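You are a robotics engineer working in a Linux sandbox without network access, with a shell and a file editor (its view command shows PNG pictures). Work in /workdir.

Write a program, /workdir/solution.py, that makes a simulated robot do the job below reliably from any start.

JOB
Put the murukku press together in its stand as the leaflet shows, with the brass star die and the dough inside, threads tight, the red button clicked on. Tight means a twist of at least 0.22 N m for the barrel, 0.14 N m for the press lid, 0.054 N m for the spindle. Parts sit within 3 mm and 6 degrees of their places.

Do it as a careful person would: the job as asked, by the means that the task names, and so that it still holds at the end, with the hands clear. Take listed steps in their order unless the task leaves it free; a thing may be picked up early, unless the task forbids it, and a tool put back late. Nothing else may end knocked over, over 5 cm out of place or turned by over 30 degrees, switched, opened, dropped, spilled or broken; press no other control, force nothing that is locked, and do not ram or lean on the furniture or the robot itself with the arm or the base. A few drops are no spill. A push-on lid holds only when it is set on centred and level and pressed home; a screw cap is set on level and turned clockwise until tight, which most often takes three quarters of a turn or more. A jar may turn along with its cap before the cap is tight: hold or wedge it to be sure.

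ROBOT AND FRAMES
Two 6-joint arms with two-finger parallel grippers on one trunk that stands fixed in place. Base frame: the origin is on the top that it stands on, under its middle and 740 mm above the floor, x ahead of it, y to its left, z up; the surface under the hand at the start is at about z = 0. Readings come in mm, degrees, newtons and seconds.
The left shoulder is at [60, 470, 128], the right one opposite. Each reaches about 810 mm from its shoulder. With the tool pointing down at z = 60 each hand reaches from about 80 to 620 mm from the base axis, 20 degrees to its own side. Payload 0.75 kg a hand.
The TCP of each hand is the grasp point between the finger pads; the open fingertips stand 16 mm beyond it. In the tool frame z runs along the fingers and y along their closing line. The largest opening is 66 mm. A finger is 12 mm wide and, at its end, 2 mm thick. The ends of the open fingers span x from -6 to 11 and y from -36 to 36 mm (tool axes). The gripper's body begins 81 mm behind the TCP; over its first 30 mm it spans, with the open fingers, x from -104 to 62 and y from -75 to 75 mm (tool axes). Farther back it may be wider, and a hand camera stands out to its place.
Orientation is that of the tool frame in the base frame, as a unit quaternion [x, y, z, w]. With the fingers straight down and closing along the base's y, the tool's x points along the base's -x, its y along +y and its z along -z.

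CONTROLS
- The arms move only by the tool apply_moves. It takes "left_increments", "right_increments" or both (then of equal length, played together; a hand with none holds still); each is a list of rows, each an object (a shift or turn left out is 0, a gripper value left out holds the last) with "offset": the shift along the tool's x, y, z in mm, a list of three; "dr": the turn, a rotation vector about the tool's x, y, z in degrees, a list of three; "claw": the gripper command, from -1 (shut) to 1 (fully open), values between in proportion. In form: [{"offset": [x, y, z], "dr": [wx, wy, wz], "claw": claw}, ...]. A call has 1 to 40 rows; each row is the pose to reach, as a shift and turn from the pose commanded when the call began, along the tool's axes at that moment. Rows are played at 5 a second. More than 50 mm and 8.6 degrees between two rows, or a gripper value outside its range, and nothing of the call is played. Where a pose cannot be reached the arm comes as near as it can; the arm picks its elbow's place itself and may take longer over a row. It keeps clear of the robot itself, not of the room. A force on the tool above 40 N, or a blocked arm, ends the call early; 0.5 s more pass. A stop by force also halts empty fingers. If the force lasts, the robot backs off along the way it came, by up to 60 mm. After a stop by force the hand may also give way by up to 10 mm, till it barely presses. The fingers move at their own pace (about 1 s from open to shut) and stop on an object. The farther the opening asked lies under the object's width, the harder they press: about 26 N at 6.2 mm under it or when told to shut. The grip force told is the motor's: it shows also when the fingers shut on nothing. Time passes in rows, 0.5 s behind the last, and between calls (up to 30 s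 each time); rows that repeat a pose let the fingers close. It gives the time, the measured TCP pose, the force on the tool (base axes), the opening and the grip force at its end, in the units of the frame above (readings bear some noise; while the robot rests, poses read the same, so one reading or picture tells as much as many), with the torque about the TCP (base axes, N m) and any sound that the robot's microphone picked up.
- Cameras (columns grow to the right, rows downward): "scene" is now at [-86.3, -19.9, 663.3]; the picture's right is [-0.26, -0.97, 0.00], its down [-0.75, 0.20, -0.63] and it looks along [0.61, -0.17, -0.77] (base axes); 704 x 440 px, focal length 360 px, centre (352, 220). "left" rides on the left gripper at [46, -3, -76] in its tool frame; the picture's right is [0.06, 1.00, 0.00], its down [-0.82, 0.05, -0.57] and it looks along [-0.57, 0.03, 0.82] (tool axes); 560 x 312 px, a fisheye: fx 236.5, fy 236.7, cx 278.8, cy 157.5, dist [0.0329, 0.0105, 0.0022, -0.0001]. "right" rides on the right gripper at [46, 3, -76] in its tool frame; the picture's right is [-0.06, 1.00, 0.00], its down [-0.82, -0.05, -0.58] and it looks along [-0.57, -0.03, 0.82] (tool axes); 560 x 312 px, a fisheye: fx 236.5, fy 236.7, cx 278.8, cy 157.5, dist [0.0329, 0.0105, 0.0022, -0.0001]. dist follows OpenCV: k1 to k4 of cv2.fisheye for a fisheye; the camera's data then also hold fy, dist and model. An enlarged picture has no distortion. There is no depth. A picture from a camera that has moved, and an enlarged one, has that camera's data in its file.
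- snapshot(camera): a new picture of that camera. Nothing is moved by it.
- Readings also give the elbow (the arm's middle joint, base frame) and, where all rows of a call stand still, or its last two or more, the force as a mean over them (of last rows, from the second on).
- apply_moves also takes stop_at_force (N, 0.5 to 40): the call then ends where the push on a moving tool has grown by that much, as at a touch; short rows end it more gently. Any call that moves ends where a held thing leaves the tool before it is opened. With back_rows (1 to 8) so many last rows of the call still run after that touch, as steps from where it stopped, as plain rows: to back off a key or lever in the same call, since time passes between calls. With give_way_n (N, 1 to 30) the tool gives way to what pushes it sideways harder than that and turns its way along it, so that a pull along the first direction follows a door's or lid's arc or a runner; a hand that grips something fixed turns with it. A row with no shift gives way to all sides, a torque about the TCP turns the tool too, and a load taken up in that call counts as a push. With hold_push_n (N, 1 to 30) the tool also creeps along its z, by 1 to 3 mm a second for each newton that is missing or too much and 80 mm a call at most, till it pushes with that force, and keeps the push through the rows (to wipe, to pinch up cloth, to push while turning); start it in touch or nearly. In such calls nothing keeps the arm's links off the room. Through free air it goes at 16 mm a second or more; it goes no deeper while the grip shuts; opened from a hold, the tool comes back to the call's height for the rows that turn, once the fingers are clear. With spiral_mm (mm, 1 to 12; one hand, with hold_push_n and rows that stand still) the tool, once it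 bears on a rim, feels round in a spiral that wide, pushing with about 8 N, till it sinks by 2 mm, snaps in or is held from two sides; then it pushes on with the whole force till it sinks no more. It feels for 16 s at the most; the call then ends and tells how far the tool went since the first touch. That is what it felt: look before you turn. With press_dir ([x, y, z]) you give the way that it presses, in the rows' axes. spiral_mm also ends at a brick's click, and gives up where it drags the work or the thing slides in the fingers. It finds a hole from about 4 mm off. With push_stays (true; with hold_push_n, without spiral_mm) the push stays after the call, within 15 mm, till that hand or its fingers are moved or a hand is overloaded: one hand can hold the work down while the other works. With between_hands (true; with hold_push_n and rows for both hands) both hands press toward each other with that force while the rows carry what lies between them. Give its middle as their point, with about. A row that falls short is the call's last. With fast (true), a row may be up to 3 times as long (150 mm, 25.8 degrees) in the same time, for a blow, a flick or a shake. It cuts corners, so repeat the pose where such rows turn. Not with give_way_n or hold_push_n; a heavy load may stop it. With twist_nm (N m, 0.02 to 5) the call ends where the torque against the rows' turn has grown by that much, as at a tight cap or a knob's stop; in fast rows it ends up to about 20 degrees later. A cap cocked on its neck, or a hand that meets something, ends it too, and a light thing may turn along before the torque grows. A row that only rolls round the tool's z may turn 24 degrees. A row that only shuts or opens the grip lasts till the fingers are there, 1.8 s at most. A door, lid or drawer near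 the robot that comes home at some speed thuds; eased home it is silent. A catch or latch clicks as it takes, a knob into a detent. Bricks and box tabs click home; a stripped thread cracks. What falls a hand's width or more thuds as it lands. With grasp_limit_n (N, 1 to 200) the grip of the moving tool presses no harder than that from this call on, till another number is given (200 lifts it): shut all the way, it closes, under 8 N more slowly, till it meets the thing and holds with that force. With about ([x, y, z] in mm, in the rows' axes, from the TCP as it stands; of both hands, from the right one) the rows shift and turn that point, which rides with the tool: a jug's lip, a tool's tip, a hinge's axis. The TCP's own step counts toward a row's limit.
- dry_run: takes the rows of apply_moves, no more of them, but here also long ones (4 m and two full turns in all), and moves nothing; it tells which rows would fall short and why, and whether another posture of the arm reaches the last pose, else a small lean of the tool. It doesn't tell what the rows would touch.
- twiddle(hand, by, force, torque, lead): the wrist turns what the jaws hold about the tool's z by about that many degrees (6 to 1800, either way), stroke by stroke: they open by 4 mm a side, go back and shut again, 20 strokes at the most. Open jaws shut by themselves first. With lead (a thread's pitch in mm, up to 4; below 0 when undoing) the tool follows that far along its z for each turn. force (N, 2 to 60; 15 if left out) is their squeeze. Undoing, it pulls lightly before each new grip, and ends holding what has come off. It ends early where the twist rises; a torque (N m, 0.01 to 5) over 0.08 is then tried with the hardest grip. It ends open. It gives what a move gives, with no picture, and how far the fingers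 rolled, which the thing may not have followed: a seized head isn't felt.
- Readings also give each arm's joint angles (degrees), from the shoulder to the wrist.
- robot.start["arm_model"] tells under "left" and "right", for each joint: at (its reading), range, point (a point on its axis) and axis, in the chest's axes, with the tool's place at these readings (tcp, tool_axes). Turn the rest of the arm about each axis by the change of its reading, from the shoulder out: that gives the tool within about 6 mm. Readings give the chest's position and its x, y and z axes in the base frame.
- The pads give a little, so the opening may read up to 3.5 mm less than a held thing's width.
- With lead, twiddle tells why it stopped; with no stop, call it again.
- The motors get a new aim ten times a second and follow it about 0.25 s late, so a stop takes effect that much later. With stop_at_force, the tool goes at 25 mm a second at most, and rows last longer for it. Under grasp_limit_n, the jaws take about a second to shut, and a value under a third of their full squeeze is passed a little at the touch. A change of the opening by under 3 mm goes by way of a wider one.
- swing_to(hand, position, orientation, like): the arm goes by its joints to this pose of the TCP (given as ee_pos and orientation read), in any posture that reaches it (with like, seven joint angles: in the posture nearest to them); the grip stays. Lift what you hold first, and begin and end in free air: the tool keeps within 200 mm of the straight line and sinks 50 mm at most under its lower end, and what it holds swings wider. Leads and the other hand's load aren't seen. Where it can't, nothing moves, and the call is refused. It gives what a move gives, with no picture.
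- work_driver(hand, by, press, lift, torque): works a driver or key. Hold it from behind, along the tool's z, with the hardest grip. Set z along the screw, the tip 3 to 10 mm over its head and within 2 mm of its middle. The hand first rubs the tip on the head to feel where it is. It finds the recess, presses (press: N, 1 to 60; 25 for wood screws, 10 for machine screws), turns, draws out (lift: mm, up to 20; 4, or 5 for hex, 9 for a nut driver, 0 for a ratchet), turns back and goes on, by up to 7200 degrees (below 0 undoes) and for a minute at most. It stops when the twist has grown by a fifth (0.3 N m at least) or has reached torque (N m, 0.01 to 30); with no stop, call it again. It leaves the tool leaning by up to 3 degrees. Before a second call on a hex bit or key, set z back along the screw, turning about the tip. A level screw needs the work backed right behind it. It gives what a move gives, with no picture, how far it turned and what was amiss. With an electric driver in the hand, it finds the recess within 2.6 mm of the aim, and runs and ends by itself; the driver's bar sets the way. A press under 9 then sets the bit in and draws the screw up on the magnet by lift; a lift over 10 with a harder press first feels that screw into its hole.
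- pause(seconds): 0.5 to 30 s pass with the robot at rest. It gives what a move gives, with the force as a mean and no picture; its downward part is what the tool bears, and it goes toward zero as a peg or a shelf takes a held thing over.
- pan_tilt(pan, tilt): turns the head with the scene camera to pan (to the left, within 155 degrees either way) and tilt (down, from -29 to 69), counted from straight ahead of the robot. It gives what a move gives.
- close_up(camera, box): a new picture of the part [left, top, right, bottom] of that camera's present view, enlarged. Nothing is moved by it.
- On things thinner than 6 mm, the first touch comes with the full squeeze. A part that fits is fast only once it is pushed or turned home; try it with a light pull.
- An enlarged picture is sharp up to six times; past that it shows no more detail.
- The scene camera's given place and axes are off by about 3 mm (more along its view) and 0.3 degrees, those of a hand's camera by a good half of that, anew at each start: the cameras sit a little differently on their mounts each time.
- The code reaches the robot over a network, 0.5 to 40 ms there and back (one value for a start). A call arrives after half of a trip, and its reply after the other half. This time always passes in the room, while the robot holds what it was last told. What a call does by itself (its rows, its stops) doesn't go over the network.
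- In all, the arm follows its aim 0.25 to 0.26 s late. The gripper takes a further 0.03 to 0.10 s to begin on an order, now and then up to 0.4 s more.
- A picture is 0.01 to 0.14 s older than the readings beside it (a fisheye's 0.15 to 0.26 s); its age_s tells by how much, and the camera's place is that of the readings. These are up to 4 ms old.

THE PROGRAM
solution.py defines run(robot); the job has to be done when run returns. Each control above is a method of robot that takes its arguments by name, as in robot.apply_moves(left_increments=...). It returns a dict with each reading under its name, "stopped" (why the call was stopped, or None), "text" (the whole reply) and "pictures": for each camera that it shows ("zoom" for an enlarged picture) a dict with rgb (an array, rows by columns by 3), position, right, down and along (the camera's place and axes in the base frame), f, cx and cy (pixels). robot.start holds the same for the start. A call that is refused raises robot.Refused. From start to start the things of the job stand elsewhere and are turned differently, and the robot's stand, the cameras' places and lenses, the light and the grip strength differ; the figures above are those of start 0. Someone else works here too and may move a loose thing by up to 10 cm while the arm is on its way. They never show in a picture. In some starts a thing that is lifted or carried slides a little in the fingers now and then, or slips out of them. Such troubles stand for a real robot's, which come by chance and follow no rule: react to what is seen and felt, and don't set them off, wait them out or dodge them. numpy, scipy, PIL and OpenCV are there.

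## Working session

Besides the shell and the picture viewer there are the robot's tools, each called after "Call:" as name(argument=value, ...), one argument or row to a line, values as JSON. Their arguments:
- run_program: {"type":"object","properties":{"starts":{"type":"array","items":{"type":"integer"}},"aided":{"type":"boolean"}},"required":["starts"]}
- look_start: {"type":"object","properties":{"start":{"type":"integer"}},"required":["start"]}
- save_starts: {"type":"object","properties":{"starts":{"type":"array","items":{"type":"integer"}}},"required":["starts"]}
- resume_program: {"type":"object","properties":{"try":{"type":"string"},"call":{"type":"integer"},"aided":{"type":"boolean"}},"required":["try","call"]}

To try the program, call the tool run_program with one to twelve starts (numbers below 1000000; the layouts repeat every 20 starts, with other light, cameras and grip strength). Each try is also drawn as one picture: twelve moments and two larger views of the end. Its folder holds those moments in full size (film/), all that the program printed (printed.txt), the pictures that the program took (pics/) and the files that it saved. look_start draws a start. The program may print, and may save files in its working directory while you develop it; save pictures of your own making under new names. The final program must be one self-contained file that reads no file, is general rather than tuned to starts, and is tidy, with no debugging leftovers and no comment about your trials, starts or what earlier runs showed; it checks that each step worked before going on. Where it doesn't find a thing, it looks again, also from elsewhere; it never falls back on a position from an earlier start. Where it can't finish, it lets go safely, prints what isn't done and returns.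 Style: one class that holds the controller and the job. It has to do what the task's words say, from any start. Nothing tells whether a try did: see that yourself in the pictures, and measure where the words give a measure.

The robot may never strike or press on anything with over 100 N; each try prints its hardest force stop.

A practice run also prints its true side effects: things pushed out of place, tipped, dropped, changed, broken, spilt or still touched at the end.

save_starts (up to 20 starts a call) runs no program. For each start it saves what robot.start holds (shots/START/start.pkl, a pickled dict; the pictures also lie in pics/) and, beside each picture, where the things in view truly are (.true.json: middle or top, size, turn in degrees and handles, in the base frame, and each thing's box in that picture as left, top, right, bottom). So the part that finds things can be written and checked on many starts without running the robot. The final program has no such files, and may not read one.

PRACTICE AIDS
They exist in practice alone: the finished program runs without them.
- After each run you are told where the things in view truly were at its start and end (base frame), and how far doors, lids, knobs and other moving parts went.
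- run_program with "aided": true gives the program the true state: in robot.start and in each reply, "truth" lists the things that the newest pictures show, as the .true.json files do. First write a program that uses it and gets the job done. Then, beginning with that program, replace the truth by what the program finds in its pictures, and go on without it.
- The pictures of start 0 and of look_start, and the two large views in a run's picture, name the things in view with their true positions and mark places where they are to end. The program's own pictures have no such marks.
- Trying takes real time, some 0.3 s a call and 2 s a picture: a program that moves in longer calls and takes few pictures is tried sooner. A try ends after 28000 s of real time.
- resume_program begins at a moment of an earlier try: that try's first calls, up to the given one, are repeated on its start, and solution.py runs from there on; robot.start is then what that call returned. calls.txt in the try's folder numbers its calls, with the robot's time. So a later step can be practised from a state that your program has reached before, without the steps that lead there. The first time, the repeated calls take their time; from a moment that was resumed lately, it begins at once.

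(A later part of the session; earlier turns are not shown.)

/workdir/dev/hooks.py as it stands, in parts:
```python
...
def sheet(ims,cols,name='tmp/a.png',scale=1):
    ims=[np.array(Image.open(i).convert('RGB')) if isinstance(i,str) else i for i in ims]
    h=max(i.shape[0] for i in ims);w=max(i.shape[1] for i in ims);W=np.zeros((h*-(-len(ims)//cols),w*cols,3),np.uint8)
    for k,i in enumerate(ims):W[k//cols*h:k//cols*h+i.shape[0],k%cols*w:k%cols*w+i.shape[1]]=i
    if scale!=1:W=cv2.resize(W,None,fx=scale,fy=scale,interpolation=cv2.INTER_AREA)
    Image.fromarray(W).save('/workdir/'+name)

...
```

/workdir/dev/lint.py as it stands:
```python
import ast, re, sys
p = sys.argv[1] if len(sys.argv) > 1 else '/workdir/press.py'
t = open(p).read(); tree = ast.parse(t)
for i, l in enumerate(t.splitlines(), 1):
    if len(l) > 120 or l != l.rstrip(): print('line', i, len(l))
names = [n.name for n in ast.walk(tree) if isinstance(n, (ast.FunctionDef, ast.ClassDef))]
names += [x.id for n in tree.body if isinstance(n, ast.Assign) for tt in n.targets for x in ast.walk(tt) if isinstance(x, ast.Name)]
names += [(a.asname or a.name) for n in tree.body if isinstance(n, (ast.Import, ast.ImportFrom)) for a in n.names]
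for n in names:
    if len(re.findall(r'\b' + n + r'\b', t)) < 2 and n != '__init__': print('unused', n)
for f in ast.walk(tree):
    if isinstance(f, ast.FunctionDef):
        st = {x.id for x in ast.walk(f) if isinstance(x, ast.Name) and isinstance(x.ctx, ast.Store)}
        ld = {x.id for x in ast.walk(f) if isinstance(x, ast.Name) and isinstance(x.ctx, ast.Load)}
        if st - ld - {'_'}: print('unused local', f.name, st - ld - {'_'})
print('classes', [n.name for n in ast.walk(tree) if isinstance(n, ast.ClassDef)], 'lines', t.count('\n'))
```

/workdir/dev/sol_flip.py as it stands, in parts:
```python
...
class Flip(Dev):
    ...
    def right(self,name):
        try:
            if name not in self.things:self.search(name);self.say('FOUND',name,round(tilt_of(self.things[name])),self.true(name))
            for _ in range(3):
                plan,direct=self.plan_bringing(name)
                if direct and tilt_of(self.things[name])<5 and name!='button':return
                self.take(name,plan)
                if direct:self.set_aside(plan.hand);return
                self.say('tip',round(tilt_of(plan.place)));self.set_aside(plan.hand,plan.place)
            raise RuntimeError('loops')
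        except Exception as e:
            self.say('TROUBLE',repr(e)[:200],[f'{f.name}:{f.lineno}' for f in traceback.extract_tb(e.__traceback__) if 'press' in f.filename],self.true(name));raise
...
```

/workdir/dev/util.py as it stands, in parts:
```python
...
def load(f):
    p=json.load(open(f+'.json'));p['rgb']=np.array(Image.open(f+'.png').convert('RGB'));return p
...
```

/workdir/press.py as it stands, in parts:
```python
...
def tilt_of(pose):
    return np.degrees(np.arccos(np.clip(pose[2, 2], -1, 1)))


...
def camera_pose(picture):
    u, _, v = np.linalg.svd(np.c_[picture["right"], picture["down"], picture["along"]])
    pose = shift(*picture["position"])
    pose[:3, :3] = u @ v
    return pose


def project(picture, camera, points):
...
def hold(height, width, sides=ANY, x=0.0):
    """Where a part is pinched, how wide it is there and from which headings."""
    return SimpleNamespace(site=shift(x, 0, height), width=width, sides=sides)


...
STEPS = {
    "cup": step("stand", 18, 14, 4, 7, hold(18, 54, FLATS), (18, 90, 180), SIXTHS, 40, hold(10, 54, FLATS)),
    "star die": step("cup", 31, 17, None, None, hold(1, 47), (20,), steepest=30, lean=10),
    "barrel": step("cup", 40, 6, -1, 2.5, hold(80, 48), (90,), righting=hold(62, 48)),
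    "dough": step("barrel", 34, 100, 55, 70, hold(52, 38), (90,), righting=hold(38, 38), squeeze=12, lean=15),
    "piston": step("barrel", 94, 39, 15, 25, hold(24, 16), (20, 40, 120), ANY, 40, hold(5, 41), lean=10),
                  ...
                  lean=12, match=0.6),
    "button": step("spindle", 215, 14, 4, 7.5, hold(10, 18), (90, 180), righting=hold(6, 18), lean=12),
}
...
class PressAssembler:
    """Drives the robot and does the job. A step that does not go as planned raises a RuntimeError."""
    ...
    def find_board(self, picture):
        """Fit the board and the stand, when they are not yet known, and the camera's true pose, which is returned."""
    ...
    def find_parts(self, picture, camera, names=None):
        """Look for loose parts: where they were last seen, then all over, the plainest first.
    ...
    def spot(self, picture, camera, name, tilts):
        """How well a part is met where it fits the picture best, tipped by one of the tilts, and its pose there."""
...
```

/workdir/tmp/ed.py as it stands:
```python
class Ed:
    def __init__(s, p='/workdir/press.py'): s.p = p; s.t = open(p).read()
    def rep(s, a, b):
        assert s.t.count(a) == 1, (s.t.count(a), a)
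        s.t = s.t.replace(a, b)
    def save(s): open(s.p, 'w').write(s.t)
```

```bash
cd /workdir && cp dev/press_v10.py solution.py; sync; for d in runs/032_*; do echo "== $d"; grep -E "FOUND|PLAN|tip|TROUBLE|RESULT|NOFLIP|flip failed" $d/log.txt | cut -c1-200; done
```

```text
== runs/032_start410
c49 t72 v8 FOUND lid 142 T[250.0, 75.0] z[-5.0, 63.0] y119 t141
c49 t72 v8 PLAN lid RELAY 21.46 left [ 82.  41.  79. -40.  92. -47.] pitch 80
c67 t99 v12 tip 30
c81 t117 v15 TROUBLE RuntimeError('the lid is not where it was') ['set_aside:1501', 'look:1101'] T[251.0, 76.0] z[12.0, 40.0] y-98 t0
c93 t132 v16 FOUND lid 0 T[251.0, 76.0] z[12.0, 40.0] y-98 t0
c93 t132 v16 PLAN lid direct 3.09 left [49. 25. 65.  0. 80. -0.] pitch 10
c93 t132 v16 RESULT lid True T[251.0, 76.0] z[12.0, 40.0] y-98 t0
c122 t181 v20 FOUND button 0 T[152.0, -137.0] z[0.0, 16.0] y61 t0
c122 t181 v20 PLAN button direct 1.76 left [49. 18. 61.  0. 81. -1.] pitch 20
c159 t227 v26 RESULT button True T[434.0, -60.0] z[12.0, 28.0] y88 t0
c164 t235 v27 flip failed the lid is not where it was
c166 t239 v27 NOFLIP lid
c196 t282 v32 FOUND button 89 T[243.0, 97.0] z[11.0, 31.0] y-132 t90
c196 t282 v32 PLAN button RELAY 8.37 right [ 65.  50.  63. -51.  79. 111.] pitch 50
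c216 t309 v37 tip 0
c232 t328 v40 PLAN button direct 2.23 left [49. 10. 76.  0. 64. -1.] pitch 30
c266 t377 v46 RESULT button True T[435.0, -59.0] z[12.0, 28.0] y153 t0
== runs/032_start411
c16 t21 v3 NOFLIP lid
c16 t21 v3 NOFLIP button
c16 t21 v3 NOFLIP lid
c16 t21 v3 NOFLIP button
== runs/032_start412
c16 t19 v3 NOFLIP lid
c16 t19 v3 NOFLIP button
c16 t19 v3 NOFLIP lid
c16 t19 v3 NOFLIP button
== runs/032_start413
c47 t66 v7 FOUND lid 176 T[131.0, 70.0] z[0.0, 28.0] y177 t180
c47 t66 v7 PLAN lid RELAY 37.25 left [  52.   43.   79.   56.   88. -126.] pitch 150
c61 t104 v10 tip 90
c75 t120 v13 TROUBLE RuntimeError('the lid is not where it was') ['set_aside:1501', 'look:1101'] T[131.0, -10.0] z[-14.0, 51.0] y97 t138
c87 t133 v14 FOUND lid 139 T[131.0, -10.0] z[-14.0, 51.0] y97 t138
c87 t133 v14 PLAN lid RELAY 22.06 left [ 90.  20. 119. -84.  36. -60.] pitch 80
c104 t159 v18 tip 30
c106 t171 v18 TROUBLE RuntimeError('the lid has slipped') ['set_aside:1495', 'bring:1435', 'travel:1270', 'move:747', 'play:768', 'play:773'] T[169.0, 26.0] z[12.0, 40.0] y42 t0
c117 t183 v19 FOUND lid 0 T[169.0, 26.0] z[12.0, 40.0] y42 t0
c117 t183 v19 PLAN lid direct 3.12 left [57. 28. 59.  1. 82. -3.] pitch 10
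c117 t183 v19 RESULT lid True T[169.0, 26.0] z[12.0, 40.0] y42 t0
c117 t183 v19 NOFLIP button
c146 t235 v23 FOUND lid 178 T[175.0, 1.0] z[12.0, 40.0] y59 t180
c146 t235 v23 PLAN lid RELAY 34.96 right [55. 36. 86. 53. 73. 61.] pitch 110
c161 t262 v26 tip 60
c177 t283 v29 TROUBLE RuntimeError('the lid is not where it was') ['set_aside:1501', 'look:1101'] T[207.0, -3.0] z[12.0, 40.0] y135 t0
c188 t294 v30 FOUND lid 0 T[207.0, -3.0] z[12.0, 40.0] y135 t0
c188 t294 v30 PLAN lid direct 3.12 left [57. 28. 59.  1. 82. -3.] pitch 10
c188 t294 v30 RESULT lid True T[207.0, -3.0] z[12.0, 40.0] y135 t0
c188 t294 v30 NOFLIP button
== runs/032_start416
c53 t75 v9 FOUND lid 177 T[131.0, 68.0] z[0.0, 28.0] y-109 t180
c53 t75 v9 PLAN lid RELAY 32.95 left [  53.   42.   80.   56.   87. -126.] pitch 135
c66 t103 v12 tip 75
c83 t126 v15 TROUBLE RuntimeError('the lid is not where it was') ['set_aside:1501', 'look:1101'] T[131.0, -8.0] z[0.0, 28.0] y-48 t180
c104 t160 v18 FOUND lid 178 T[131.0, -8.0] z[0.0, 28.0] y-48 t180
c104 t160 v18 PLAN lid RELAY 32.29 left [  54.   48.   70.   52.   96. -126.] pitch 135
c118 t185 v21 tip 75
c133 t204 v24 TROUBLE RuntimeError('the lid is not where it was') ['set_aside:1501', 'look:1101'] T[129.0, -7.0] z[-17.0, 52.0] y121 t141
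c145 t218 v25 FOUND lid 143 T[129.0, -7.0] z[-17.0, 52.0] y121 t141
c145 t218 v25 PLAN lid RELAY 21.01 right [  54.   45.   76.   57.   87. -124.] pitch 105
c158 t244 v28 tip 45
c173 t262 v31 TROUBLE RuntimeError('the lid is not where it was') ['set_aside:1501', 'look:1101'] T[200.0, 3.0] z[12.0, 40.0] y-126 t0
c185 t275 v32 FOUND lid 0 T[200.0, 3.0] z[12.0, 40.0] y-126 t0
c185 t275 v32 PLAN lid direct 3.09 left [58. 28. 61. -1. 82.  8.] pitch 10
c185 t275 v32 RESULT lid True T[200.0, 3.0] z[12.0, 40.0] y-126 t0
c185 t275 v32 NOFLIP button
c217 t329 v37 FOUND lid 0 T[184.0, -6.0] z[12.0, 40.0] y-8 t180
c217 t329 v37 PLAN lid direct 3.09 left [58. 28. 61. -1. 82.  8.] pitch 10
c217 t329 v37 RESULT lid True T[184.0, -6.0] z[12.0, 40.0] y-8 t180
c217 t329 v37 NOFLIP button
== runs/032_start417
c46 t69 v7 FOUND lid 0 T[237.0, 47.0] z[12.0, 40.0] y132 t180
c46 t69 v7 PLAN lid direct 3.11 left [49. 24. 66.  0. 80. -1.] pitch 10
c46 t69 v7 RESULT lid True T[237.0, 47.0] z[12.0, 40.0] y132 t180
c72 t108 v11 FOUND button 95 T[306.0, -295.0] z[9.0, 35.0] y123 t135
c72 t108 v11 PLAN button RELAY 10.69 right [32. 55. 49. 41. 78. 82.] pitch 40
c77 t120 v12 TROUBLE RuntimeError('the button is not where it was') ['take:1410'] T[306.0, -295.0] z[9.0, 35.0] y123 t135
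c79 t123 v12 PLAN button direct 4.02 right [59. 26. 61.  2. 43. -2.] pitch 50
c86 t135 v14 TROUBLE RuntimeError('the button is not where it was') ['take:1416', 'look:1101'] T[306.0, -295.0] z[9.0, 35.0] y123 t135
c97 t146 v15 FOUND button 84 T[306.0, -295.0] z[9.0, 35.0] y123 t135
c97 t146 v15 PLAN button direct 4.11 right [58. 25. 61.  2. 43. -2.] pitch 50
c102 t155 v16 TROUBLE RuntimeError('the button is not where it was') ['take:1410'] T[306.0, -295.0] z[9.0, 35.0] y123 t135
c104 t158 v16 TROUBLE RuntimeError('there is no way to grip the button') ['plan_bringing:1376'] T[306.0, -295.0] z[9.0, 35.0] y123 t135
c115 t170 v17 FOUND button 158 T[306.0, -295.0] z[9.0, 35.0] y123 t135
c115 t170 v17 PLAN button RELAY 23.97 right [32. 56. 47. 41. 79. 84.] pitch 100
c122 t185 v19 TROUBLE RuntimeError('the button is not where it was') ['take:1416', 'look:1101'] T[306.0, -295.0] z[9.0, 35.0] y123 t135
c133 t196 v20 FOUND button 158 T[306.0, -295.0] z[9.0, 35.0] y123 t135
c133 t196 v20 PLAN button RELAY 23.96 right [32. 56. 47. 41. 79. 84.] pitch 100
c138 t207 v21 TROUBLE RuntimeError('the button is not where it was') ['take:1410'] T[306.0, -295.0] z[9.0, 35.0] y123 t135
c140 t210 v21 PLAN button RELAY 9.36 right [  31.   50.   63.   55.   68. -102.] pitch 50
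c146 t222 v22 TROUBLE RuntimeError('the button is not where it was') ['take:1410'] T[306.0, -295.0] z[9.0, 35.0] y123 t135
c148 t225 v22 PLAN button direct 6.59 right [59. 25. 62.  2. 43. -2.] pitch 50
c153 t231 v23 TROUBLE RuntimeError('the button is not where it was') ['take:1410'] T[306.0, -295.0] z[9.0, 35.0] y123 t135
c155 t233 v23 RESULT button False T[306.0, -295.0] z[9.0, 35.0] y123 t135
c155 t233 v23 NOFLIP lid
c159 t243 v24 flip failed the button needs another grip
c161 t246 v24 NOFLIP button
== runs/032_start427
c51 t74 v9 FOUND lid 139 T[181.0, -113.0] z[-19.0, 56.0] y123 t138
c51 t74 v9 PLAN lid RELAY 20.68 right [ 67.  52.  62. -60.  84. 114.] pitch 105
c69 t101 v14 tip 45
c85 t119 v17 TROUBLE RuntimeError('the lid is not where it was') ['set_aside:1501', 'look:1101'] T[419.0, -50.0] z[12.0, 40.0] y39 t0
c98 t135 v18 FOUND lid 0 T[419.0, -50.0] z[12.0, 40.0] y39 t0
c98 t135 v18 PLAN lid direct 3.32 left [49. 17. 79.  0. 64. -1.] pitch 20
c98 t135 v18 RESULT lid True T[419.0, -50.0] z[12.0, 40.0] y39 t0
c133 t191 v23 FOUND button 88 T[260.0, 125.0] z[8.0, 33.0] y-101 t88
c133 t191 v23 PLAN button direct 6.26 left [ 50.  -2. 100.   1.  32.  -1.] pitch 50
c162 t232 v29 RESULT button True T[254.0, 120.0] z[12.0, 28.0] y97 t0
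c162 t232 v29 NOFLIP lid
c199 t287 v35 FOUND button 0 T[245.0, 121.0] z[12.0, 28.0] y118 t180
c199 t287 v35 PLAN button direct 1.81 left [49. 18. 62.  0. 81. -1.] pitch 20
c203 t296 v36 TROUBLE RuntimeError('the button lies the other way round') ['take:1412'] T[245.0, 121.0] z[12.0, 28.0] y118 t180
c205 t299 v36 PLAN button RELAY 30.68 left [ 89.  24. 121. -72.  65. 141.] pitch 135
c222 t329 v40 tip 75
c238 t348 v43 PLAN button direct 7.20 left [ 50.  -2. 100.   1.  32.  -1.] pitch 50
c270 t391 v50 RESULT button True T[255.0, 119.0] z[12.0, 28.0] y114 t0
== runs/032_start429
c48 t69 v8 FOUND lid 136 T[183.0, -195.0] z[-16.0, 55.0] y-158 t134
c48 t69 v8 PLAN lid RELAY 19.55 right [ 78.  32.  97. -31.  93. -32.] pitch 80
c60 t89 v11 tip 30
c74 t106 v14 TROUBLE RuntimeError('the lid is not where it was') ['set_aside:1501', 'look:1101'] T[231.0, -172.0] z[12.0, 40.0] y-63 t0
c86 t119 v15 FOUND lid 0 T[231.0, -172.0] z[12.0, 40.0] y-63 t0
c86 t119 v15 PLAN lid direct 4.12 left [49. 11. 90.  1. 49. -1.] pitch 30
c86 t119 v15 RESULT lid True T[231.0, -172.0] z[12.0, 40.0] y-63 t0
c119 t171 v20 FOUND button 0 T[230.0, 41.0] z[12.0, 28.0] y56 t180
c119 t171 v20 PLAN button direct 1.77 left [49. 18. 61.  0. 81. -1.] pitch 20
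c123 t180 v21 TROUBLE RuntimeError('the button lies the other way round') ['take:1412'] T[230.0, 41.0] z[12.0, 28.0] y56 t180
c125 t183 v21 PLAN button RELAY 30.47 left [ 90.  26. 117. -86.  55. 136.] pitch 135
c138 t207 v24 tip 75
c152 t225 v27 PLAN button direct 6.26 right [58. 25. 63.  2. 43. -3.] pitch 50
c187 t277 v34 RESULT button True T[234.0, 39.0] z[12.0, 28.0] y117 t0
c215 t324 v38 FOUND lid 178 T[227.0, -168.0] z[12.0, 40.0] y44 t180
c215 t324 v38 PLAN lid RELAY 30.22 right [ 72.  36.  86. -22. 103. -24.] pitch 110
c234 t352 v43 tip 60
c248 t370 v46 TROUBLE RuntimeError('the lid is not where it was') ['set_aside:1501', 'look:1101'] T[232.0, -156.0] z[12.0, 40.0] y174 t0
c260 t383 v47 FOUND lid 0 T[232.0, -156.0] z[12.0, 40.0] y174 t0
c260 t383 v47 PLAN lid direct 3.70 left [49. 17. 78.  0. 64. -1.] pitch 20
c260 t383 v47 RESULT lid True T[232.0, -156.0] z[12.0, 40.0] y174 t0
c290 t432 v51 FOUND button 0 T[225.0, 41.0] z[12.0, 28.0] y-160 t180
c290 t432 v51 PLAN button direct 1.77 left [49. 18. 61.  0. 81. -1.] pitch 20
c295 t443 v52 TROUBLE RuntimeError('the button lies the other way round') ['take:1412'] T[225.0, 41.0] z[12.0, 28.0] y-160 t180
c297 t446 v52 PLAN button RELAY 31.09 left [ 90.  26. 117. -86.  55. 136.] pitch 135
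c315 t473 v57 tip 75
c332 t495 v60 PLAN button direct 5.30 right [58. 25. 62.  2. 43. -3.] pitch 50
c363 t545 v66 RESULT button True T[235.0, 40.0] z[12.0, 28.0] y-97 t0
```

```bash
cd /workdir && python - <<'EOF'
import sys; sys.path.insert(0,'dev')
from hooks import *
d='runs/032_start417/'
im=np.array(Image.open(d+'v011s.jpg')); print(im.shape)
p=pickle.load(open(d+'v011s.pkl','rb')); cam=camera_pose(p)
ims=[]
for P in ([237,47,26],[306,-295,20]):
    u=project(p,cam,np.array(P,float)).astype(int); ims.append(cv2.resize(p['rgb'][u[1]-70:u[1]+70,u[0]-70:u[0]+70],(560,560),interpolation=cv2.INTER_CUBIC))
import glob
print(sorted(glob.glob(d+'v01[2-6]*.jpg')))
sheet(ims+[d+'v012b.jpg',d+'v013b.jpg',d+'v014a.jpg',d+'v018b.jpg'],3,scale=.8)
EOF
grep -n "button" runs/032_start417/looks.txt | cut -c1-200
```

```text
(880, 2112, 3)
['runs/032_start417/v012a.jpg', 'runs/032_start417/v012b.jpg', 'runs/032_start417/v013a.jpg', 'runs/032_start417/v013b.jpg', 'runs/032_start417/v014a.jpg', 'runs/032_start417/v015s.jpg', 'runs/032_start417/v016a.jpg', 'runs/032_start417/v016b.jpg']
6:v8 c50 r button dH [0.1 1.1 0.5] 0.4d button:0.97/275 rest 0.88 [305.4 -295.5 12.2] tilt -0.6,1.4 yaw -2 T[306.0, -295.0] z[12.0, 28.0] y104 t0 calm1:0.2
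7:v9 c53 r button dH [-0.1  0.7 -0.1] 0.2d button:1.00/222 rest 0.84 [305.4 -295.5 12.2] tilt -0.6,1.4 yaw -2 T[306.0, -295.0] z[12.0, 28.0] y104 t0 calm1:0.2
8:v10 c56 r button dH [0.1 0.6 0.3] 0.1d button:1.00/190 rest 0.96 [305.4 -295.5 12.2] tilt -0.6,1.4 yaw -2 T[306.0, -295.0] z[12.0, 28.0] y104 t0 calm1:0.2
9:v12 c76 r button dH [0. 0. 0.] 0.0d button:0.61/282 rest 0.90  T[306.0, -295.0] z[9.0, 35.0] y123 t135 calm1:0.3
10:v13 c83 r button dH [2.5 0.4 1.6] 0.5d button:0.72/272 rest 0.86 [300.8 -297.9 27.4] tilt 45.8,33.9 yaw 117 T[306.0, -295.0] z[9.0, 35.0] y123 t135 calm1:0.2
11:v14 c86 r button dH [0. 0. 0.] 0.0d button:0.65/220 rest 0.00  T[306.0, -295.0] z[9.0, 35.0] y123 t135 calm1:0.2
12:v16 c101 r button dH [0. 0. 0.] 0.0d button:0.54/287 rest 0.87  T[306.0, -295.0] z[9.0, 35.0] y123 t135 calm1:0.1
13:v18 c119 r button dH [-1.4  1.  -1.9] 0.3d button:0.75/267 rest 0.90 [301.4 -284.5 30.8] tilt 5.4,-12.5 yaw 47 T[306.0, -295.0] z[9.0, 35.0] y123 t135 calm1:0.2
14:v19 c122 r button dH [0. 0. 0.] 0.0d button:0.68/212 rest 0.72  T[306.0, -295.0] z[9.0, 35.0] y123 t135 calm1:0.1
15:v21 c137 r button dH [0. 0. 0.] 0.0d button:0.68/271 rest 0.82  T[306.0, -295.0] z[9.0, 35.0] y123 t135 calm1:0.2
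16:v22 c145 r button dH [0. 0. 0.] 0.0d button:0.56/282 rest 0.85  T[306.0, -295.0] z[9.0, 35.0] y123 t135 calm1:0.4
17:v23 c152 r button dH [0. 0. 0.] 0.0d button:0.54/280 rest 0.88  T[306.0, -295.0] z[9.0, 35.0] y123 t135 calm1:0.2
18:v24 c159 r button dH [-1.2 -0.8 -0.8] 0.2d button:0.77/283 rest 0.82 [302.7 -291.8 16.3] tilt 10.2,-12.4 yaw -2 T[306.0, -295.0] z[9.0, 35.0] y123 t135 calm1:0.2
```

View /workdir/tmp/a.png

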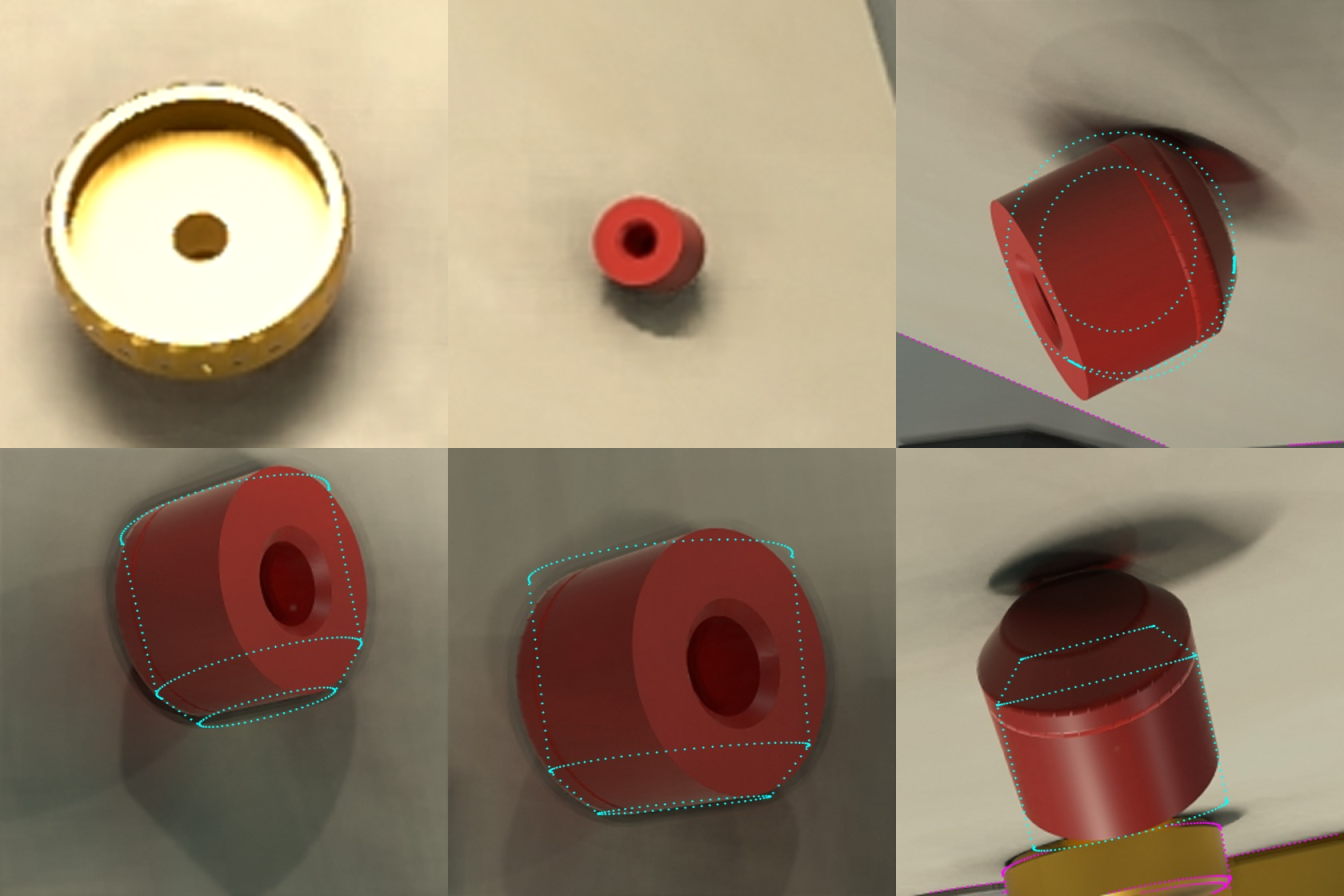

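```bash
cd /workdir && python - <<'EOF'
import sys; sys.path.insert(0,'tmp')
from ed import Ed
e=Ed(); e.rep('hold(10, 18), (90, 180), righting','hold(10, 18), (90, 135, 180), righting'); e.save()
e=Ed('/workdir/dev/sol_flip.py'); e.rep("                if direct and tilt_of(self.things[name])<5 and name!='button':return\n",""); e.save()
EOF
cat > dev/t_one.py <<'EOF'
import sys; sys.path.insert(0,'dev')
from hooks import *
start=pickle.load(open('shots/0/start.pkl','rb'))
for f in sys.argv[1:]:
    A=PressAssembler(SimpleNamespace(start=start)); p=pickle.load(open(f,'rb'))
    p={a:b for a,b in p.items() if isinstance(a,str) and a not in('smooth','tints')}
    cam=A.find_board(p); A.find_parts(p,cam)
    print(f,[(n,A.things[n][:3,3].round().tolist(),round(tilt_of(A.things[n]))) for n in ('lid','button') if n in A.things])
    for n in ('lid','button'):
        P=A.things.pop(n,None)
        print('  ',n,[(t,round(m,2),round(tilt_of(q))) for t in (0,*STEPS[n].toppled) for m,q in [A.spot(p,cam,n,[t])] if q is not None])
        A.things[n]=P
EOF
python dev/t_one.py runs/032_start417/v011s.pkl runs/032_start416/v037s.pkl runs/032_start429/v020s.pkl; python dev/lint.py
```

```text
runs/032_start417/v011s.pkl [('lid', [242.0, 50.0, 11.0], 0), ('button', [304.0, -290.0, 26.0], 135)]
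   lid [(0, np.float64(0.37), 0), (22, np.float64(0.22), 24), (141, np.float64(0.31), 147), (180, np.float64(0.33), 174)]
   button [(0, np.float64(0.32), 0), (90, np.float64(0.44), 95), (135, np.float64(0.63), 135), (180, np.float64(0.35), 162)]
runs/032_start416/v037s.pkl [('button', [495.0, -111.0, 12.0], 0)]
   lid [(0, np.float64(0.2), 0), (22, np.float64(0.14), 21), (141, np.float64(0.19), 148), (180, np.float64(0.21), 178)]
classes ['PressAssembler'] lines 1766Traceback (most recent call last):
  File "/workdir/dev/t_one.py", line 11, in <module>
    print('  ',n,[(t,round(m,2),round(tilt_of(q))) for t in (0,*STEPS[n].toppled) for m,q in [A.spot(p,cam,n,[t])] if q is not None])
                                                                                              ~~~~~~^^^^^^^^^^^^^
  File "/workdir/press.py", line 1001, in spot
    free, size = self.free_pixels(picture, camera), np.ptp(CORES[name], axis=0).max()
                 ~~~~~~~~~~~~~~~~^^^^^^^^^^^^^^^^^
  File "/workdir/press.py", line 993, in free_pixels
    corners = carry(pose, solid.corners)
  File "/workdir/press.py", line 44, in carry
    return points @ pose[:3, :3].T + pose[:3, 3]
                    ~~~~^^^^^^^^
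TypeError: 'NoneType' object is not subscriptable
```

```bash
cd /workdir && cp press.py dev/press_v11.py && cp dev/sol_flip.py solution.py; sync
```

```text
(no output)
```

Call:
run_program(
  starts=[416,417,436,437,433,430],
  aided=true,
)

```text
start 416: the program ran to its end; ended at 357 s after 194 calls; force stops 0; side effects: none; picture: runs/033_start416/film.png
truly, at the start (base frame, mm): die cup middle [212.0, 379.0, 24.0], turned -91.0 degrees; star die middle [375.0, 280.0, 26.0], turned -90.0 degrees; dough roll middle [274.0, -389.0, 42.0], turned 28.0 degrees; piston middle [441.0, -292.0, 28.0], turned 86.0 degrees; press crank middle [360.0, -300.0, 36.0], turned -89.0 degrees; barrel middle [169.0, 159.0, 60.0], turned 30.0 degrees; press lid middle [149.0, 60.0, 26.0], turned -27.0 degrees; spindle middle [365.0, -220.0, 59.0], turned -90.0 degrees; end button middle [495.0, -110.0, 20.0], turned 27.0 degrees; iron stand middle [345.0, 30.0, 26.0], turned -90.0 degrees; press board middle [410.0, 30.0, 19.0], turned -90.0 degrees; ribbon die middle [375.0, 200.0, 26.0], turned -90.0 degrees; leaflet middle [578.0, 230.0, 145.0], turned -90.0 degrees; sev die middle [375.0, 360.0, 26.0], turned -90.0 degrees
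truly, at the end (base frame, mm): die cup middle [212.0, 379.0, 24.0], turned -91.0 degrees; star die middle [375.0, 280.0, 26.0], turned -90.0 degrees; dough roll middle [274.0, -389.0, 42.0], turned 28.0 degrees; piston middle [441.0, -292.0, 28.0], turned 86.0 degrees; press crank middle [360.0, -300.0, 36.0], turned -89.0 degrees; barrel middle [169.0, 159.0, 60.0], turned 30.0 degrees; press lid middle [215.0, -5.0, 26.0], turned -29.0 degrees; spindle middle [365.0, -220.0, 59.0], turned -90.0 degrees; end button middle [175.0, 29.0, 21.0], turned -28.0 degrees; sev die middle [375.0, 360.0, 26.0], turned -90.0 degrees; ribbon die middle [375.0, 200.0, 26.0], turned -90.0 degrees; leaflet middle [578.0, 230.0, 145.0], turned -90.0 degrees

start 417: the program ran to its end; ended at 434 s after 304 calls; force stops 0; side effects: none; picture: runs/033_start417/film.png
truly, at the start (base frame, mm): die cup middle [202.0, -59.0, 24.0], turned 104.0 degrees; star die middle [425.0, 330.0, 26.0], turned -90.0 degrees; dough roll middle [349.0, -97.0, 42.0], turned -143.0 degrees; piston middle [263.0, -134.0, 28.0], turned -130.0 degrees; press crank middle [449.0, -338.0, 36.0], turned -20.0 degrees; barrel middle [258.0, 150.0, 60.0], turned 33.0 degrees; press lid middle [500.0, -97.0, 26.0], turned 131.0 degrees; spindle middle [415.0, -170.0, 59.0], turned -90.0 degrees; end button middle [306.0, -295.0, 20.0], turned 104.0 degrees; iron stand middle [395.0, 80.0, 26.0], turned -90.0 degrees; press board middle [460.0, 80.0, 19.0], turned -90.0 degrees; ribbon die middle [425.0, 250.0, 26.0], turned -90.0 degrees; leaflet middle [628.0, 280.0, 145.0], turned -90.0 degrees; sev die middle [425.0, 410.0, 26.0], turned -90.0 degrees
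truly, at the end (base frame, mm): die cup middle [202.0, -59.0, 24.0], turned 104.0 degrees; star die middle [425.0, 330.0, 26.0], turned -90.0 degrees; dough roll middle [349.0, -97.0, 42.0], turned -143.0 degrees; piston middle [263.0, -134.0, 28.0], turned -130.0 degrees; press crank middle [449.0, -338.0, 36.0], turned -20.0 degrees; barrel middle [258.0, 150.0, 60.0], turned 33.0 degrees; press lid middle [254.0, 40.0, 26.0], turned -24.0 degrees; spindle middle [415.0, -170.0, 59.0], turned -90.0 degrees; end button middle [452.0, -61.0, 20.0], turned -36.0 degrees; sev die middle [425.0, 410.0, 26.0], turned -90.0 degrees; ribbon die middle [425.0, 250.0, 26.0], turned -90.0 degrees; leaflet middle [628.0, 280.0, 145.0], turned -90.0 degrees

start 436: the program ran to its end; ended at 688 s after 428 calls; force stops 0; side effects: none; picture: runs/033_start436/film.png
truly, at the start (base frame, mm): die cup middle [212.0, 379.0, 24.0], turned -91.0 degrees; star die middle [375.0, 280.0, 26.0], turned -90.0 degrees; dough roll middle [274.0, -389.0, 42.0], turned 28.0 degrees; piston middle [441.0, -292.0, 28.0], turned 86.0 degrees; press crank middle [360.0, -300.0, 36.0], turned -89.0 degrees; barrel middle [169.0, 159.0, 60.0], turned 30.0 degrees; press lid middle [149.0, 60.0, 26.0], turned -27.0 degrees; spindle middle [365.0, -220.0, 59.0], turned -90.0 degrees; end button middle [495.0, -110.0, 20.0], turned 27.0 degrees; iron stand middle [345.0, 30.0, 26.0], turned -90.0 degrees; press board middle [410.0, 30.0, 19.0], turned -90.0 degrees; ribbon die middle [375.0, 200.0, 26.0], turned -90.0 degrees; leaflet middle [578.0, 230.0, 145.0], turned -90.0 degrees; sev die middle [375.0, 360.0, 26.0], turned -90.0 degrees
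truly, at the end (base frame, mm): die cup middle [212.0, 379.0, 24.0], turned -91.0 degrees; star die middle [375.0, 280.0, 26.0], turned -90.0 degrees; dough roll middle [274.0, -389.0, 42.0], turned 28.0 degrees; piston middle [441.0, -292.0, 28.0], turned 86.0 degrees; press crank middle [359.0, -300.0, 36.0], turned -89.0 degrees; barrel middle [169.0, 159.0, 60.0], turned 30.0 degrees; press lid middle [147.0, -14.0, 26.0], turned 71.0 degrees; spindle middle [365.0, -220.0, 59.0], turned -90.0 degrees; end button middle [184.0, 9.0, 20.0], turned -160.0 degrees; sev die middle [375.0, 360.0, 26.0], turned -90.0 degrees; ribbon die middle [375.0, 200.0, 26.0], turned -90.0 degrees; leaflet middle [578.0, 230.0, 145.0], turned -90.0 degrees

start 437: the program ran to its end; ended at 223 s after 147 calls; force stops 0; side effects: none; picture: runs/033_start437/film.png
truly, at the start (base frame, mm): die cup middle [202.0, -59.0, 24.0], turned 104.0 degrees; star die middle [425.0, 330.0, 26.0], turned -90.0 degrees; dough roll middle [349.0, -97.0, 42.0], turned -143.0 degrees; piston middle [263.0, -134.0, 28.0], turned -130.0 degrees; press crank middle [450.0, -338.0, 36.0], turned -20.0 degrees; barrel middle [258.0, 150.0, 60.0], turned 34.0 degrees; press lid middle [500.0, -97.0, 26.0], turned 131.0 degrees; spindle middle [415.0, -170.0, 59.0], turned -90.0 degrees; end button middle [306.0, -295.0, 20.0], turned 104.0 degrees; iron stand middle [395.0, 80.0, 26.0], turned -90.0 degrees; press board middle [460.0, 80.0, 19.0], turned -90.0 degrees; ribbon die middle [425.0, 250.0, 26.0], turned -90.0 degrees; leaflet middle [628.0, 280.0, 145.0], turned -90.0 degrees
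truly, at the end (base frame, mm): die cup middle [202.0, -59.0, 24.0], turned 104.0 degrees; star die middle [425.0, 330.0, 26.0], turned -90.0 degrees; dough roll middle [349.0, -97.0, 42.0], turned -143.0 degrees; piston middle [263.0, -134.0, 28.0], turned -130.0 degrees; press crank middle [450.0, -338.0, 36.0], turned -20.0 degrees; barrel middle [258.0, 150.0, 60.0], turned 34.0 degrees; press lid middle [587.0, -106.0, 26.0], turned 129.0 degrees; spindle middle [415.0, -170.0, 59.0], turned -90.0 degrees; end button middle [255.0, 39.0, 21.0], turned 169.0 degrees; sev die middle [425.0, 410.0, 26.0], turned -90.0 degrees; ribbon die middle [425.0, 250.0, 26.0], turned -90.0 degrees; leaflet middle [628.0, 280.0, 145.0], turned -90.0 degrees

start 433: the program ran to its end; ended at 258 s after 180 calls; force stops 0; side effects: none; picture: runs/033_start433/film.png
truly, at the start (base frame, mm): die cup middle [165.0, -134.0, 24.0], turned 77.0 degrees; star die middle [375.0, 280.0, 26.0], turned -90.0 degrees; dough roll middle [448.0, -276.0, 42.0], turned 8.0 degrees; piston middle [134.0, -236.0, 24.0], turned 7.0 degrees; press crank middle [262.0, -358.0, 36.0], turned -149.0 degrees; barrel middle [259.0, 228.0, 60.0], turned -117.0 degrees; press lid middle [151.0, 63.0, 26.0], turned 106.0 degrees; spindle middle [365.0, -220.0, 59.0], turned -90.0 degrees; end button middle [352.0, -308.0, 20.0], turned 99.0 degrees; sev die middle [375.0, 360.0, 26.0], turned -90.0 degrees; leaflet middle [578.0, 230.0, 145.0], turned -90.0 degrees; ribbon die middle [375.0, 200.0, 26.0], turned -90.0 degrees
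truly, at the end (base frame, mm): die cup middle [165.0, -134.0, 24.0], turned 77.0 degrees; star die middle [375.0, 280.0, 26.0], turned -90.0 degrees; dough roll middle [448.0, -276.0, 42.0], turned 8.0 degrees; piston middle [134.0, -236.0, 24.0], turned 7.0 degrees; press crank middle [262.0, -358.0, 36.0], turned -149.0 degrees; barrel middle [259.0, 228.0, 60.0], turned -117.0 degrees; press lid middle [186.0, 8.0, 26.0], turned -70.0 degrees; spindle middle [365.0, -220.0, 59.0], turned -90.0 degrees; end button middle [352.0, -308.0, 20.0], turned 99.0 degrees; sev die middle [375.0, 360.0, 26.0], turned -90.0 degrees; ribbon die middle [375.0, 200.0, 26.0], turned -90.0 degrees; leaflet middle [578.0, 230.0, 145.0], turned -90.0 degrees

start 430: the program ran to its end; ended at 555 s after 390 calls; force stops 0; side effects: none; picture: runs/033_start430/film.png
truly, at the start (base frame, mm): die cup middle [196.0, 163.0, 24.0], turned 74.0 degrees; star die middle [425.0, 330.0, 26.0], turned -90.0 degrees; dough roll middle [260.0, -21.0, 42.0], turned -158.0 degrees; piston middle [239.0, -249.0, 28.0], turned -88.0 degrees; press crank middle [467.0, -204.0, 36.0], turned 81.0 degrees; barrel middle [331.0, 340.0, 60.0], turned -56.0 degrees; press lid middle [293.0, -159.0, 26.0], turned -179.0 degrees; spindle middle [415.0, -170.0, 59.0], turned -90.0 degrees; end button middle [199.0, -136.0, 20.0], turned -123.0 degrees; iron stand middle [395.0, 80.0, 26.0], turned -90.0 degrees; press board middle [460.0, 80.0, 19.0], turned -90.0 degrees; ribbon die middle [425.0, 250.0, 26.0], turned -90.0 degrees; leaflet middle [628.0, 280.0, 145.0], turned -90.0 degrees
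truly, at the end (base frame, mm): die cup middle [196.0, 163.0, 24.0], turned 74.0 degrees; star die middle [425.0, 330.0, 26.0], turned -90.0 degrees; dough roll middle [247.0, -30.0, 31.0], turned 176.0 degrees; piston middle [239.0, -249.0, 28.0], turned -88.0 degrees; press crank middle [467.0, -204.0, 36.0], turned 81.0 degrees; barrel middle [331.0, 340.0, 60.0], turned -56.0 degrees; press lid middle [257.0, 80.0, 26.0], turned -37.0 degrees; spindle middle [415.0, -170.0, 59.0], turned -90.0 degrees; end button middle [433.0, -59.0, 20.0], turned 43.0 degrees; sev die middle [425.0, 410.0, 26.0], turned -90.0 degrees; ribbon die middle [425.0, 250.0, 26.0], turned -90.0 degrees; leaflet middle [628.0, 280.0, 145.0], turned -90.0 degrees
```

```bash
cd /workdir && cp dev/press_v11.py solution.py; sync; for d in runs/033_*; do echo "== $d"; grep -E "FOUND|TROUBLE|RESULT|flip failed" $d/log.txt | cut -c1-180; done
```

```text
== runs/033_start416
c22 t33 v4 flip failed the lid is not where it was
c32 t58 v5 flip failed the lid is not where it was
c70 t120 v11 FOUND button 134 T[183.0, 1.0] z[23.0, 49.0] y130 t135
c75 t134 v12 TROUBLE RuntimeError('the button is not where it was') ['take:1410'] T[183.0, 1.0] z[23.0, 49.0] y130 t135
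c88 t150 v15 TROUBLE RuntimeError('the button is not where it was') ['take:1419', 'look:1101'] T[188.0, 9.0] z[23.0, 49.0] y128 t135
c100 t165 v16 FOUND button 88 T[190.0, 10.0] z[23.0, 49.0] y128 t135
c107 t188 v17 TROUBLE RuntimeError('the button needs another grip') ['take:1414'] T[190.0, 10.0] z[23.0, 49.0] y128 t135
c117 t207 v19 TROUBLE RuntimeError('the button is not where it was') ['take:1416', 'look:1101'] T[190.0, 10.0] z[23.0, 49.0] y128 t135
c129 t221 v20 FOUND button 89 T[190.0, 10.0] z[23.0, 49.0] y128 t135
c136 t243 v21 TROUBLE RuntimeError('the button is not where it was') ['take:1410'] T[190.0, 10.0] z[23.0, 49.0] y128 t135
c148 t262 v22 FOUND button 77 T[190.0, 10.0] z[23.0, 49.0] y128 t135
c172 t296 v29 TROUBLE RuntimeError('the fingers missed the button') ['take:1426'] T[175.0, 29.0] z[11.0, 31.0] y-28 t90
c181 t320 v30 TROUBLE RuntimeError('the button lies the other way round') ['take:1412'] T[175.0, 29.0] z[11.0, 31.0] y-28 t90
c189 t343 v31 TROUBLE RuntimeError('the button is not where it was') ['take:1410'] T[175.0, 29.0] z[11.0, 31.0] y-28 t90
c191 t347 v31 RESULT button False T[175.0, 29.0] z[11.0, 31.0] y-28 t90
== runs/033_start417
c48 t71 v7 FOUND lid 142 T[242.0, 58.0] z[-5.0, 63.0] y131 t141
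c79 t117 v13 TROUBLE RuntimeError('the lid is not where it was') ['set_aside:1501', 'look:1101'] T[250.0, 35.0] z[12.0, 40.0] y-47 t0
c91 t130 v14 FOUND lid 0 T[250.0, 35.0] z[12.0, 40.0] y-47 t0
c127 t172 v21 RESULT lid True T[255.0, 41.0] z[12.0, 40.0] y-65 t0
c154 t214 v25 FOUND button 0 T[321.0, -313.0] z[11.0, 31.0] y49 t90
c159 t224 v26 TROUBLE RuntimeError('the button is not where it was') ['take:1410'] T[321.0, -313.0] z[11.0, 31.0] y49 t90
c192 t268 v32 RESULT button True T[452.0, -61.0] z[12.0, 28.0] y-36 t0
c226 t325 v37 FOUND lid 177 T[245.0, 43.0] z[12.0, 40.0] y30 t180
c258 t372 v44 TROUBLE RuntimeError('the lid is not where it was') ['set_aside:1501', 'look:1101'] T[238.0, 25.0] z[12.0, 40.0] y-5 t0
c270 t388 v45 FOUND lid 0 T[238.0, 25.0] z[12.0, 40.0] y-5 t0
c301 t425 v51 RESULT lid True T[254.0, 40.0] z[12.0, 40.0] y-24 t0
== runs/033_start430
c46 t55 v10 flip failed the lid has slipped
c58 t70 v11 FOUND lid 0 T[281.0, -137.0] z[12.0, 40.0] y176 t0
c93 t116 v18 RESULT lid True T[256.0, 80.0] z[12.0, 40.0] y-172 t0
c126 t170 v23 FOUND button 96 T[182.0, -141.0] z[-4.0, 21.0] y89 t88
c142 t196 v27 TROUBLE RuntimeError('the button is not where it was') ['take:1419', 'look:1101'] T[182.0, -141.0] z[-4.0, 21.0] y89 t88
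c154 t210 v28 FOUND button 96 T[182.0, -141.0] z[-4.0, 21.0] y89 t88
c160 t226 v29 TROUBLE RuntimeError('the button is not where it was') ['take:1410'] T[182.0, -141.0] z[-4.0, 21.0] y89 t88
c206 t285 v39 RESULT button True T[433.0, -59.0] z[12.0, 28.0] y43 t0
c239 t339 v44 FOUND lid 177 T[244.0, 80.0] z[12.0, 40.0] y43 t180
c253 t368 v47 TROUBLE RuntimeError('the lid has slipped') ['set_aside:1495', 'bring:1435', 'travel:1270', 'move:747', 'play:773'] T[241.0, 83.0] z[12.0, 40.0] y38 t180
c265 t382 v48 FOUND lid 177 T[241.0, 83.0] z[12.0, 40.0] y38 t180
c292 t427 v54 TROUBLE RuntimeError('the lid is not where it was') ['set_aside:1501', 'look:1101'] T[214.0, 64.0] z[12.0, 40.0] y66 t180
c303 t439 v55 FOUND lid 177 T[214.0, 64.0] z[12.0, 40.0] y66 t180
c337 t490 v62 TROUBLE RuntimeError('the lid is not where it was') ['set_aside:1501', 'look:1101'] T[240.0, 60.0] z[12.0, 40.0] y-26 t0
c349 t505 v63 FOUND lid 0 T[240.0, 60.0] z[12.0, 40.0] y-26 t0
c387 t546 v71 RESULT lid True T[257.0, 80.0] z[12.0, 40.0] y-37 t0
== runs/033_start433
c47 t64 v7 FOUND lid 176 T[133.0, 70.0] z[0.0, 28.0] y165 t180
c77 t115 v13 TROUBLE RuntimeError('the lid is not where it was') ['set_aside:1501', 'look:1101'] T[129.0, -10.0] z[-13.0, 47.0] y-140 t151
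c88 t127 v14 FOUND lid 152 T[129.0, -10.0] z[-13.0, 47.0] y-140 t151
c117 t174 v20 TROUBLE RuntimeError('the lid is not where it was') ['set_aside:1501', 'look:1101'] T[175.0, 22.0] z[12.0, 40.0] y-72 t0
c128 t186 v21 FOUND lid 0 T[175.0, 22.0] z[12.0, 40.0] y-72 t0
c166 t230 v28 RESULT lid True T[186.0, 8.0] z[12.0, 40.0] y-70 t0
c175 t245 v30 flip failed the left arm does not get where it should
== runs/033_start436
c46 t69 v7 FOUND lid 142 T[127.0, 57.0] z[-18.0, 53.0] y-87 t141
c51 t84 v8 TROUBLE RuntimeError('the lid needs another grip') ['take:1414'] T[127.0, 57.0] z[-18.0, 53.0] y-87 t141
c93 t130 v18 TROUBLE RuntimeError('the lid is not where it was') ['set_aside:1501', 'look:1101'] T[211.0, 10.0] z[12.0, 40.0] y105 t0
c105 t145 v19 FOUND lid 0 T[211.0, 10.0] z[12.0, 40.0] y105 t0
c137 t184 v25 RESULT lid True T[187.0, 10.0] z[12.0, 40.0] y85 t0
c152 t224 v28 flip failed the lid has slipped
c164 t238 v29 FOUND lid 25 T[149.0, -6.0] z[-11.0, 63.0] y87 t106
c169 t250 v30 TROUBLE RuntimeError('the lid is not where it was') ['take:1410'] T[149.0, -6.0] z[-11.0, 63.0] y87 t106
c180 t262 v31 FOUND lid 26 T[149.0, -6.0] z[-11.0, 63.0] y87 t106
c186 t276 v32 TROUBLE RuntimeError('the lid is not where it was') ['take:1410'] T[149.0, -6.0] z[-11.0, 63.0] y87 t106
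c198 t290 v33 FOUND lid 143 T[149.0, -6.0] z[-11.0, 63.0] y87 t106
c203 t307 v34 TROUBLE RuntimeError('the lid is not where it was') ['take:1410'] T[149.0, -6.0] z[-11.0, 63.0] y87 t106
c242 t380 v42 TROUBLE RuntimeError('the lid is not in sight') ['search:944'] T[149.0, -6.0] z[-11.0, 63.0] y87 t106
c278 t447 v50 TROUBLE RuntimeError('the lid is not in sight') ['search:944'] T[149.0, -6.0] z[-11.0, 63.0] y87 t106
c315 t515 v58 TROUBLE RuntimeError('the lid is not in sight') ['search:944'] T[149.0, -6.0] z[-11.0, 63.0] y87 t106
c350 t580 v66 TROUBLE RuntimeError('the lid is not in sight') ['search:944'] T[149.0, -6.0] z[-11.0, 63.0] y87 t106
c352 t582 v66 RESULT lid False T[149.0, -6.0] z[-11.0, 63.0] y87 t106
c382 t630 v70 FOUND button 86 T[176.0, -14.0] z[9.0, 33.0] y-24 t86
c425 t679 v80 RESULT button True T[184.0, 9.0] z[12.0, 28.0] y-160 t0
== runs/033_start437
c23 t33 v4 flip failed the lid is not where it was
c53 t80 v8 FOUND button 135 T[305.0, -293.0] z[9.0, 35.0] y129 t135
c67 t102 v11 TROUBLE RuntimeError('the button has slipped') ['set_aside:1495', 'bring:1435', 'travel:1270', 'move:747', 'play:768', 'play:773'] T[435.0, -133.0] z[9.0, 33.0] y94 t8
c78 t114 v12 FOUND button 0 T[435.0, -133.0] z[9.0, 33.0] y95 t86
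c90 t133 v15 TROUBLE RuntimeError('the button is not where it was') ['take:1419', 'look:1101'] T[435.0, -133.0] z[9.0, 33.0] y95 t86
c102 t146 v16 FOUND button 0 T[435.0, -133.0] z[9.0, 33.0] y95 t86
c136 t195 v22 RESULT button True T[255.0, 39.0] z[9.0, 33.0] y169 t86
c141 t205 v23 flip failed the button is not where it was
```

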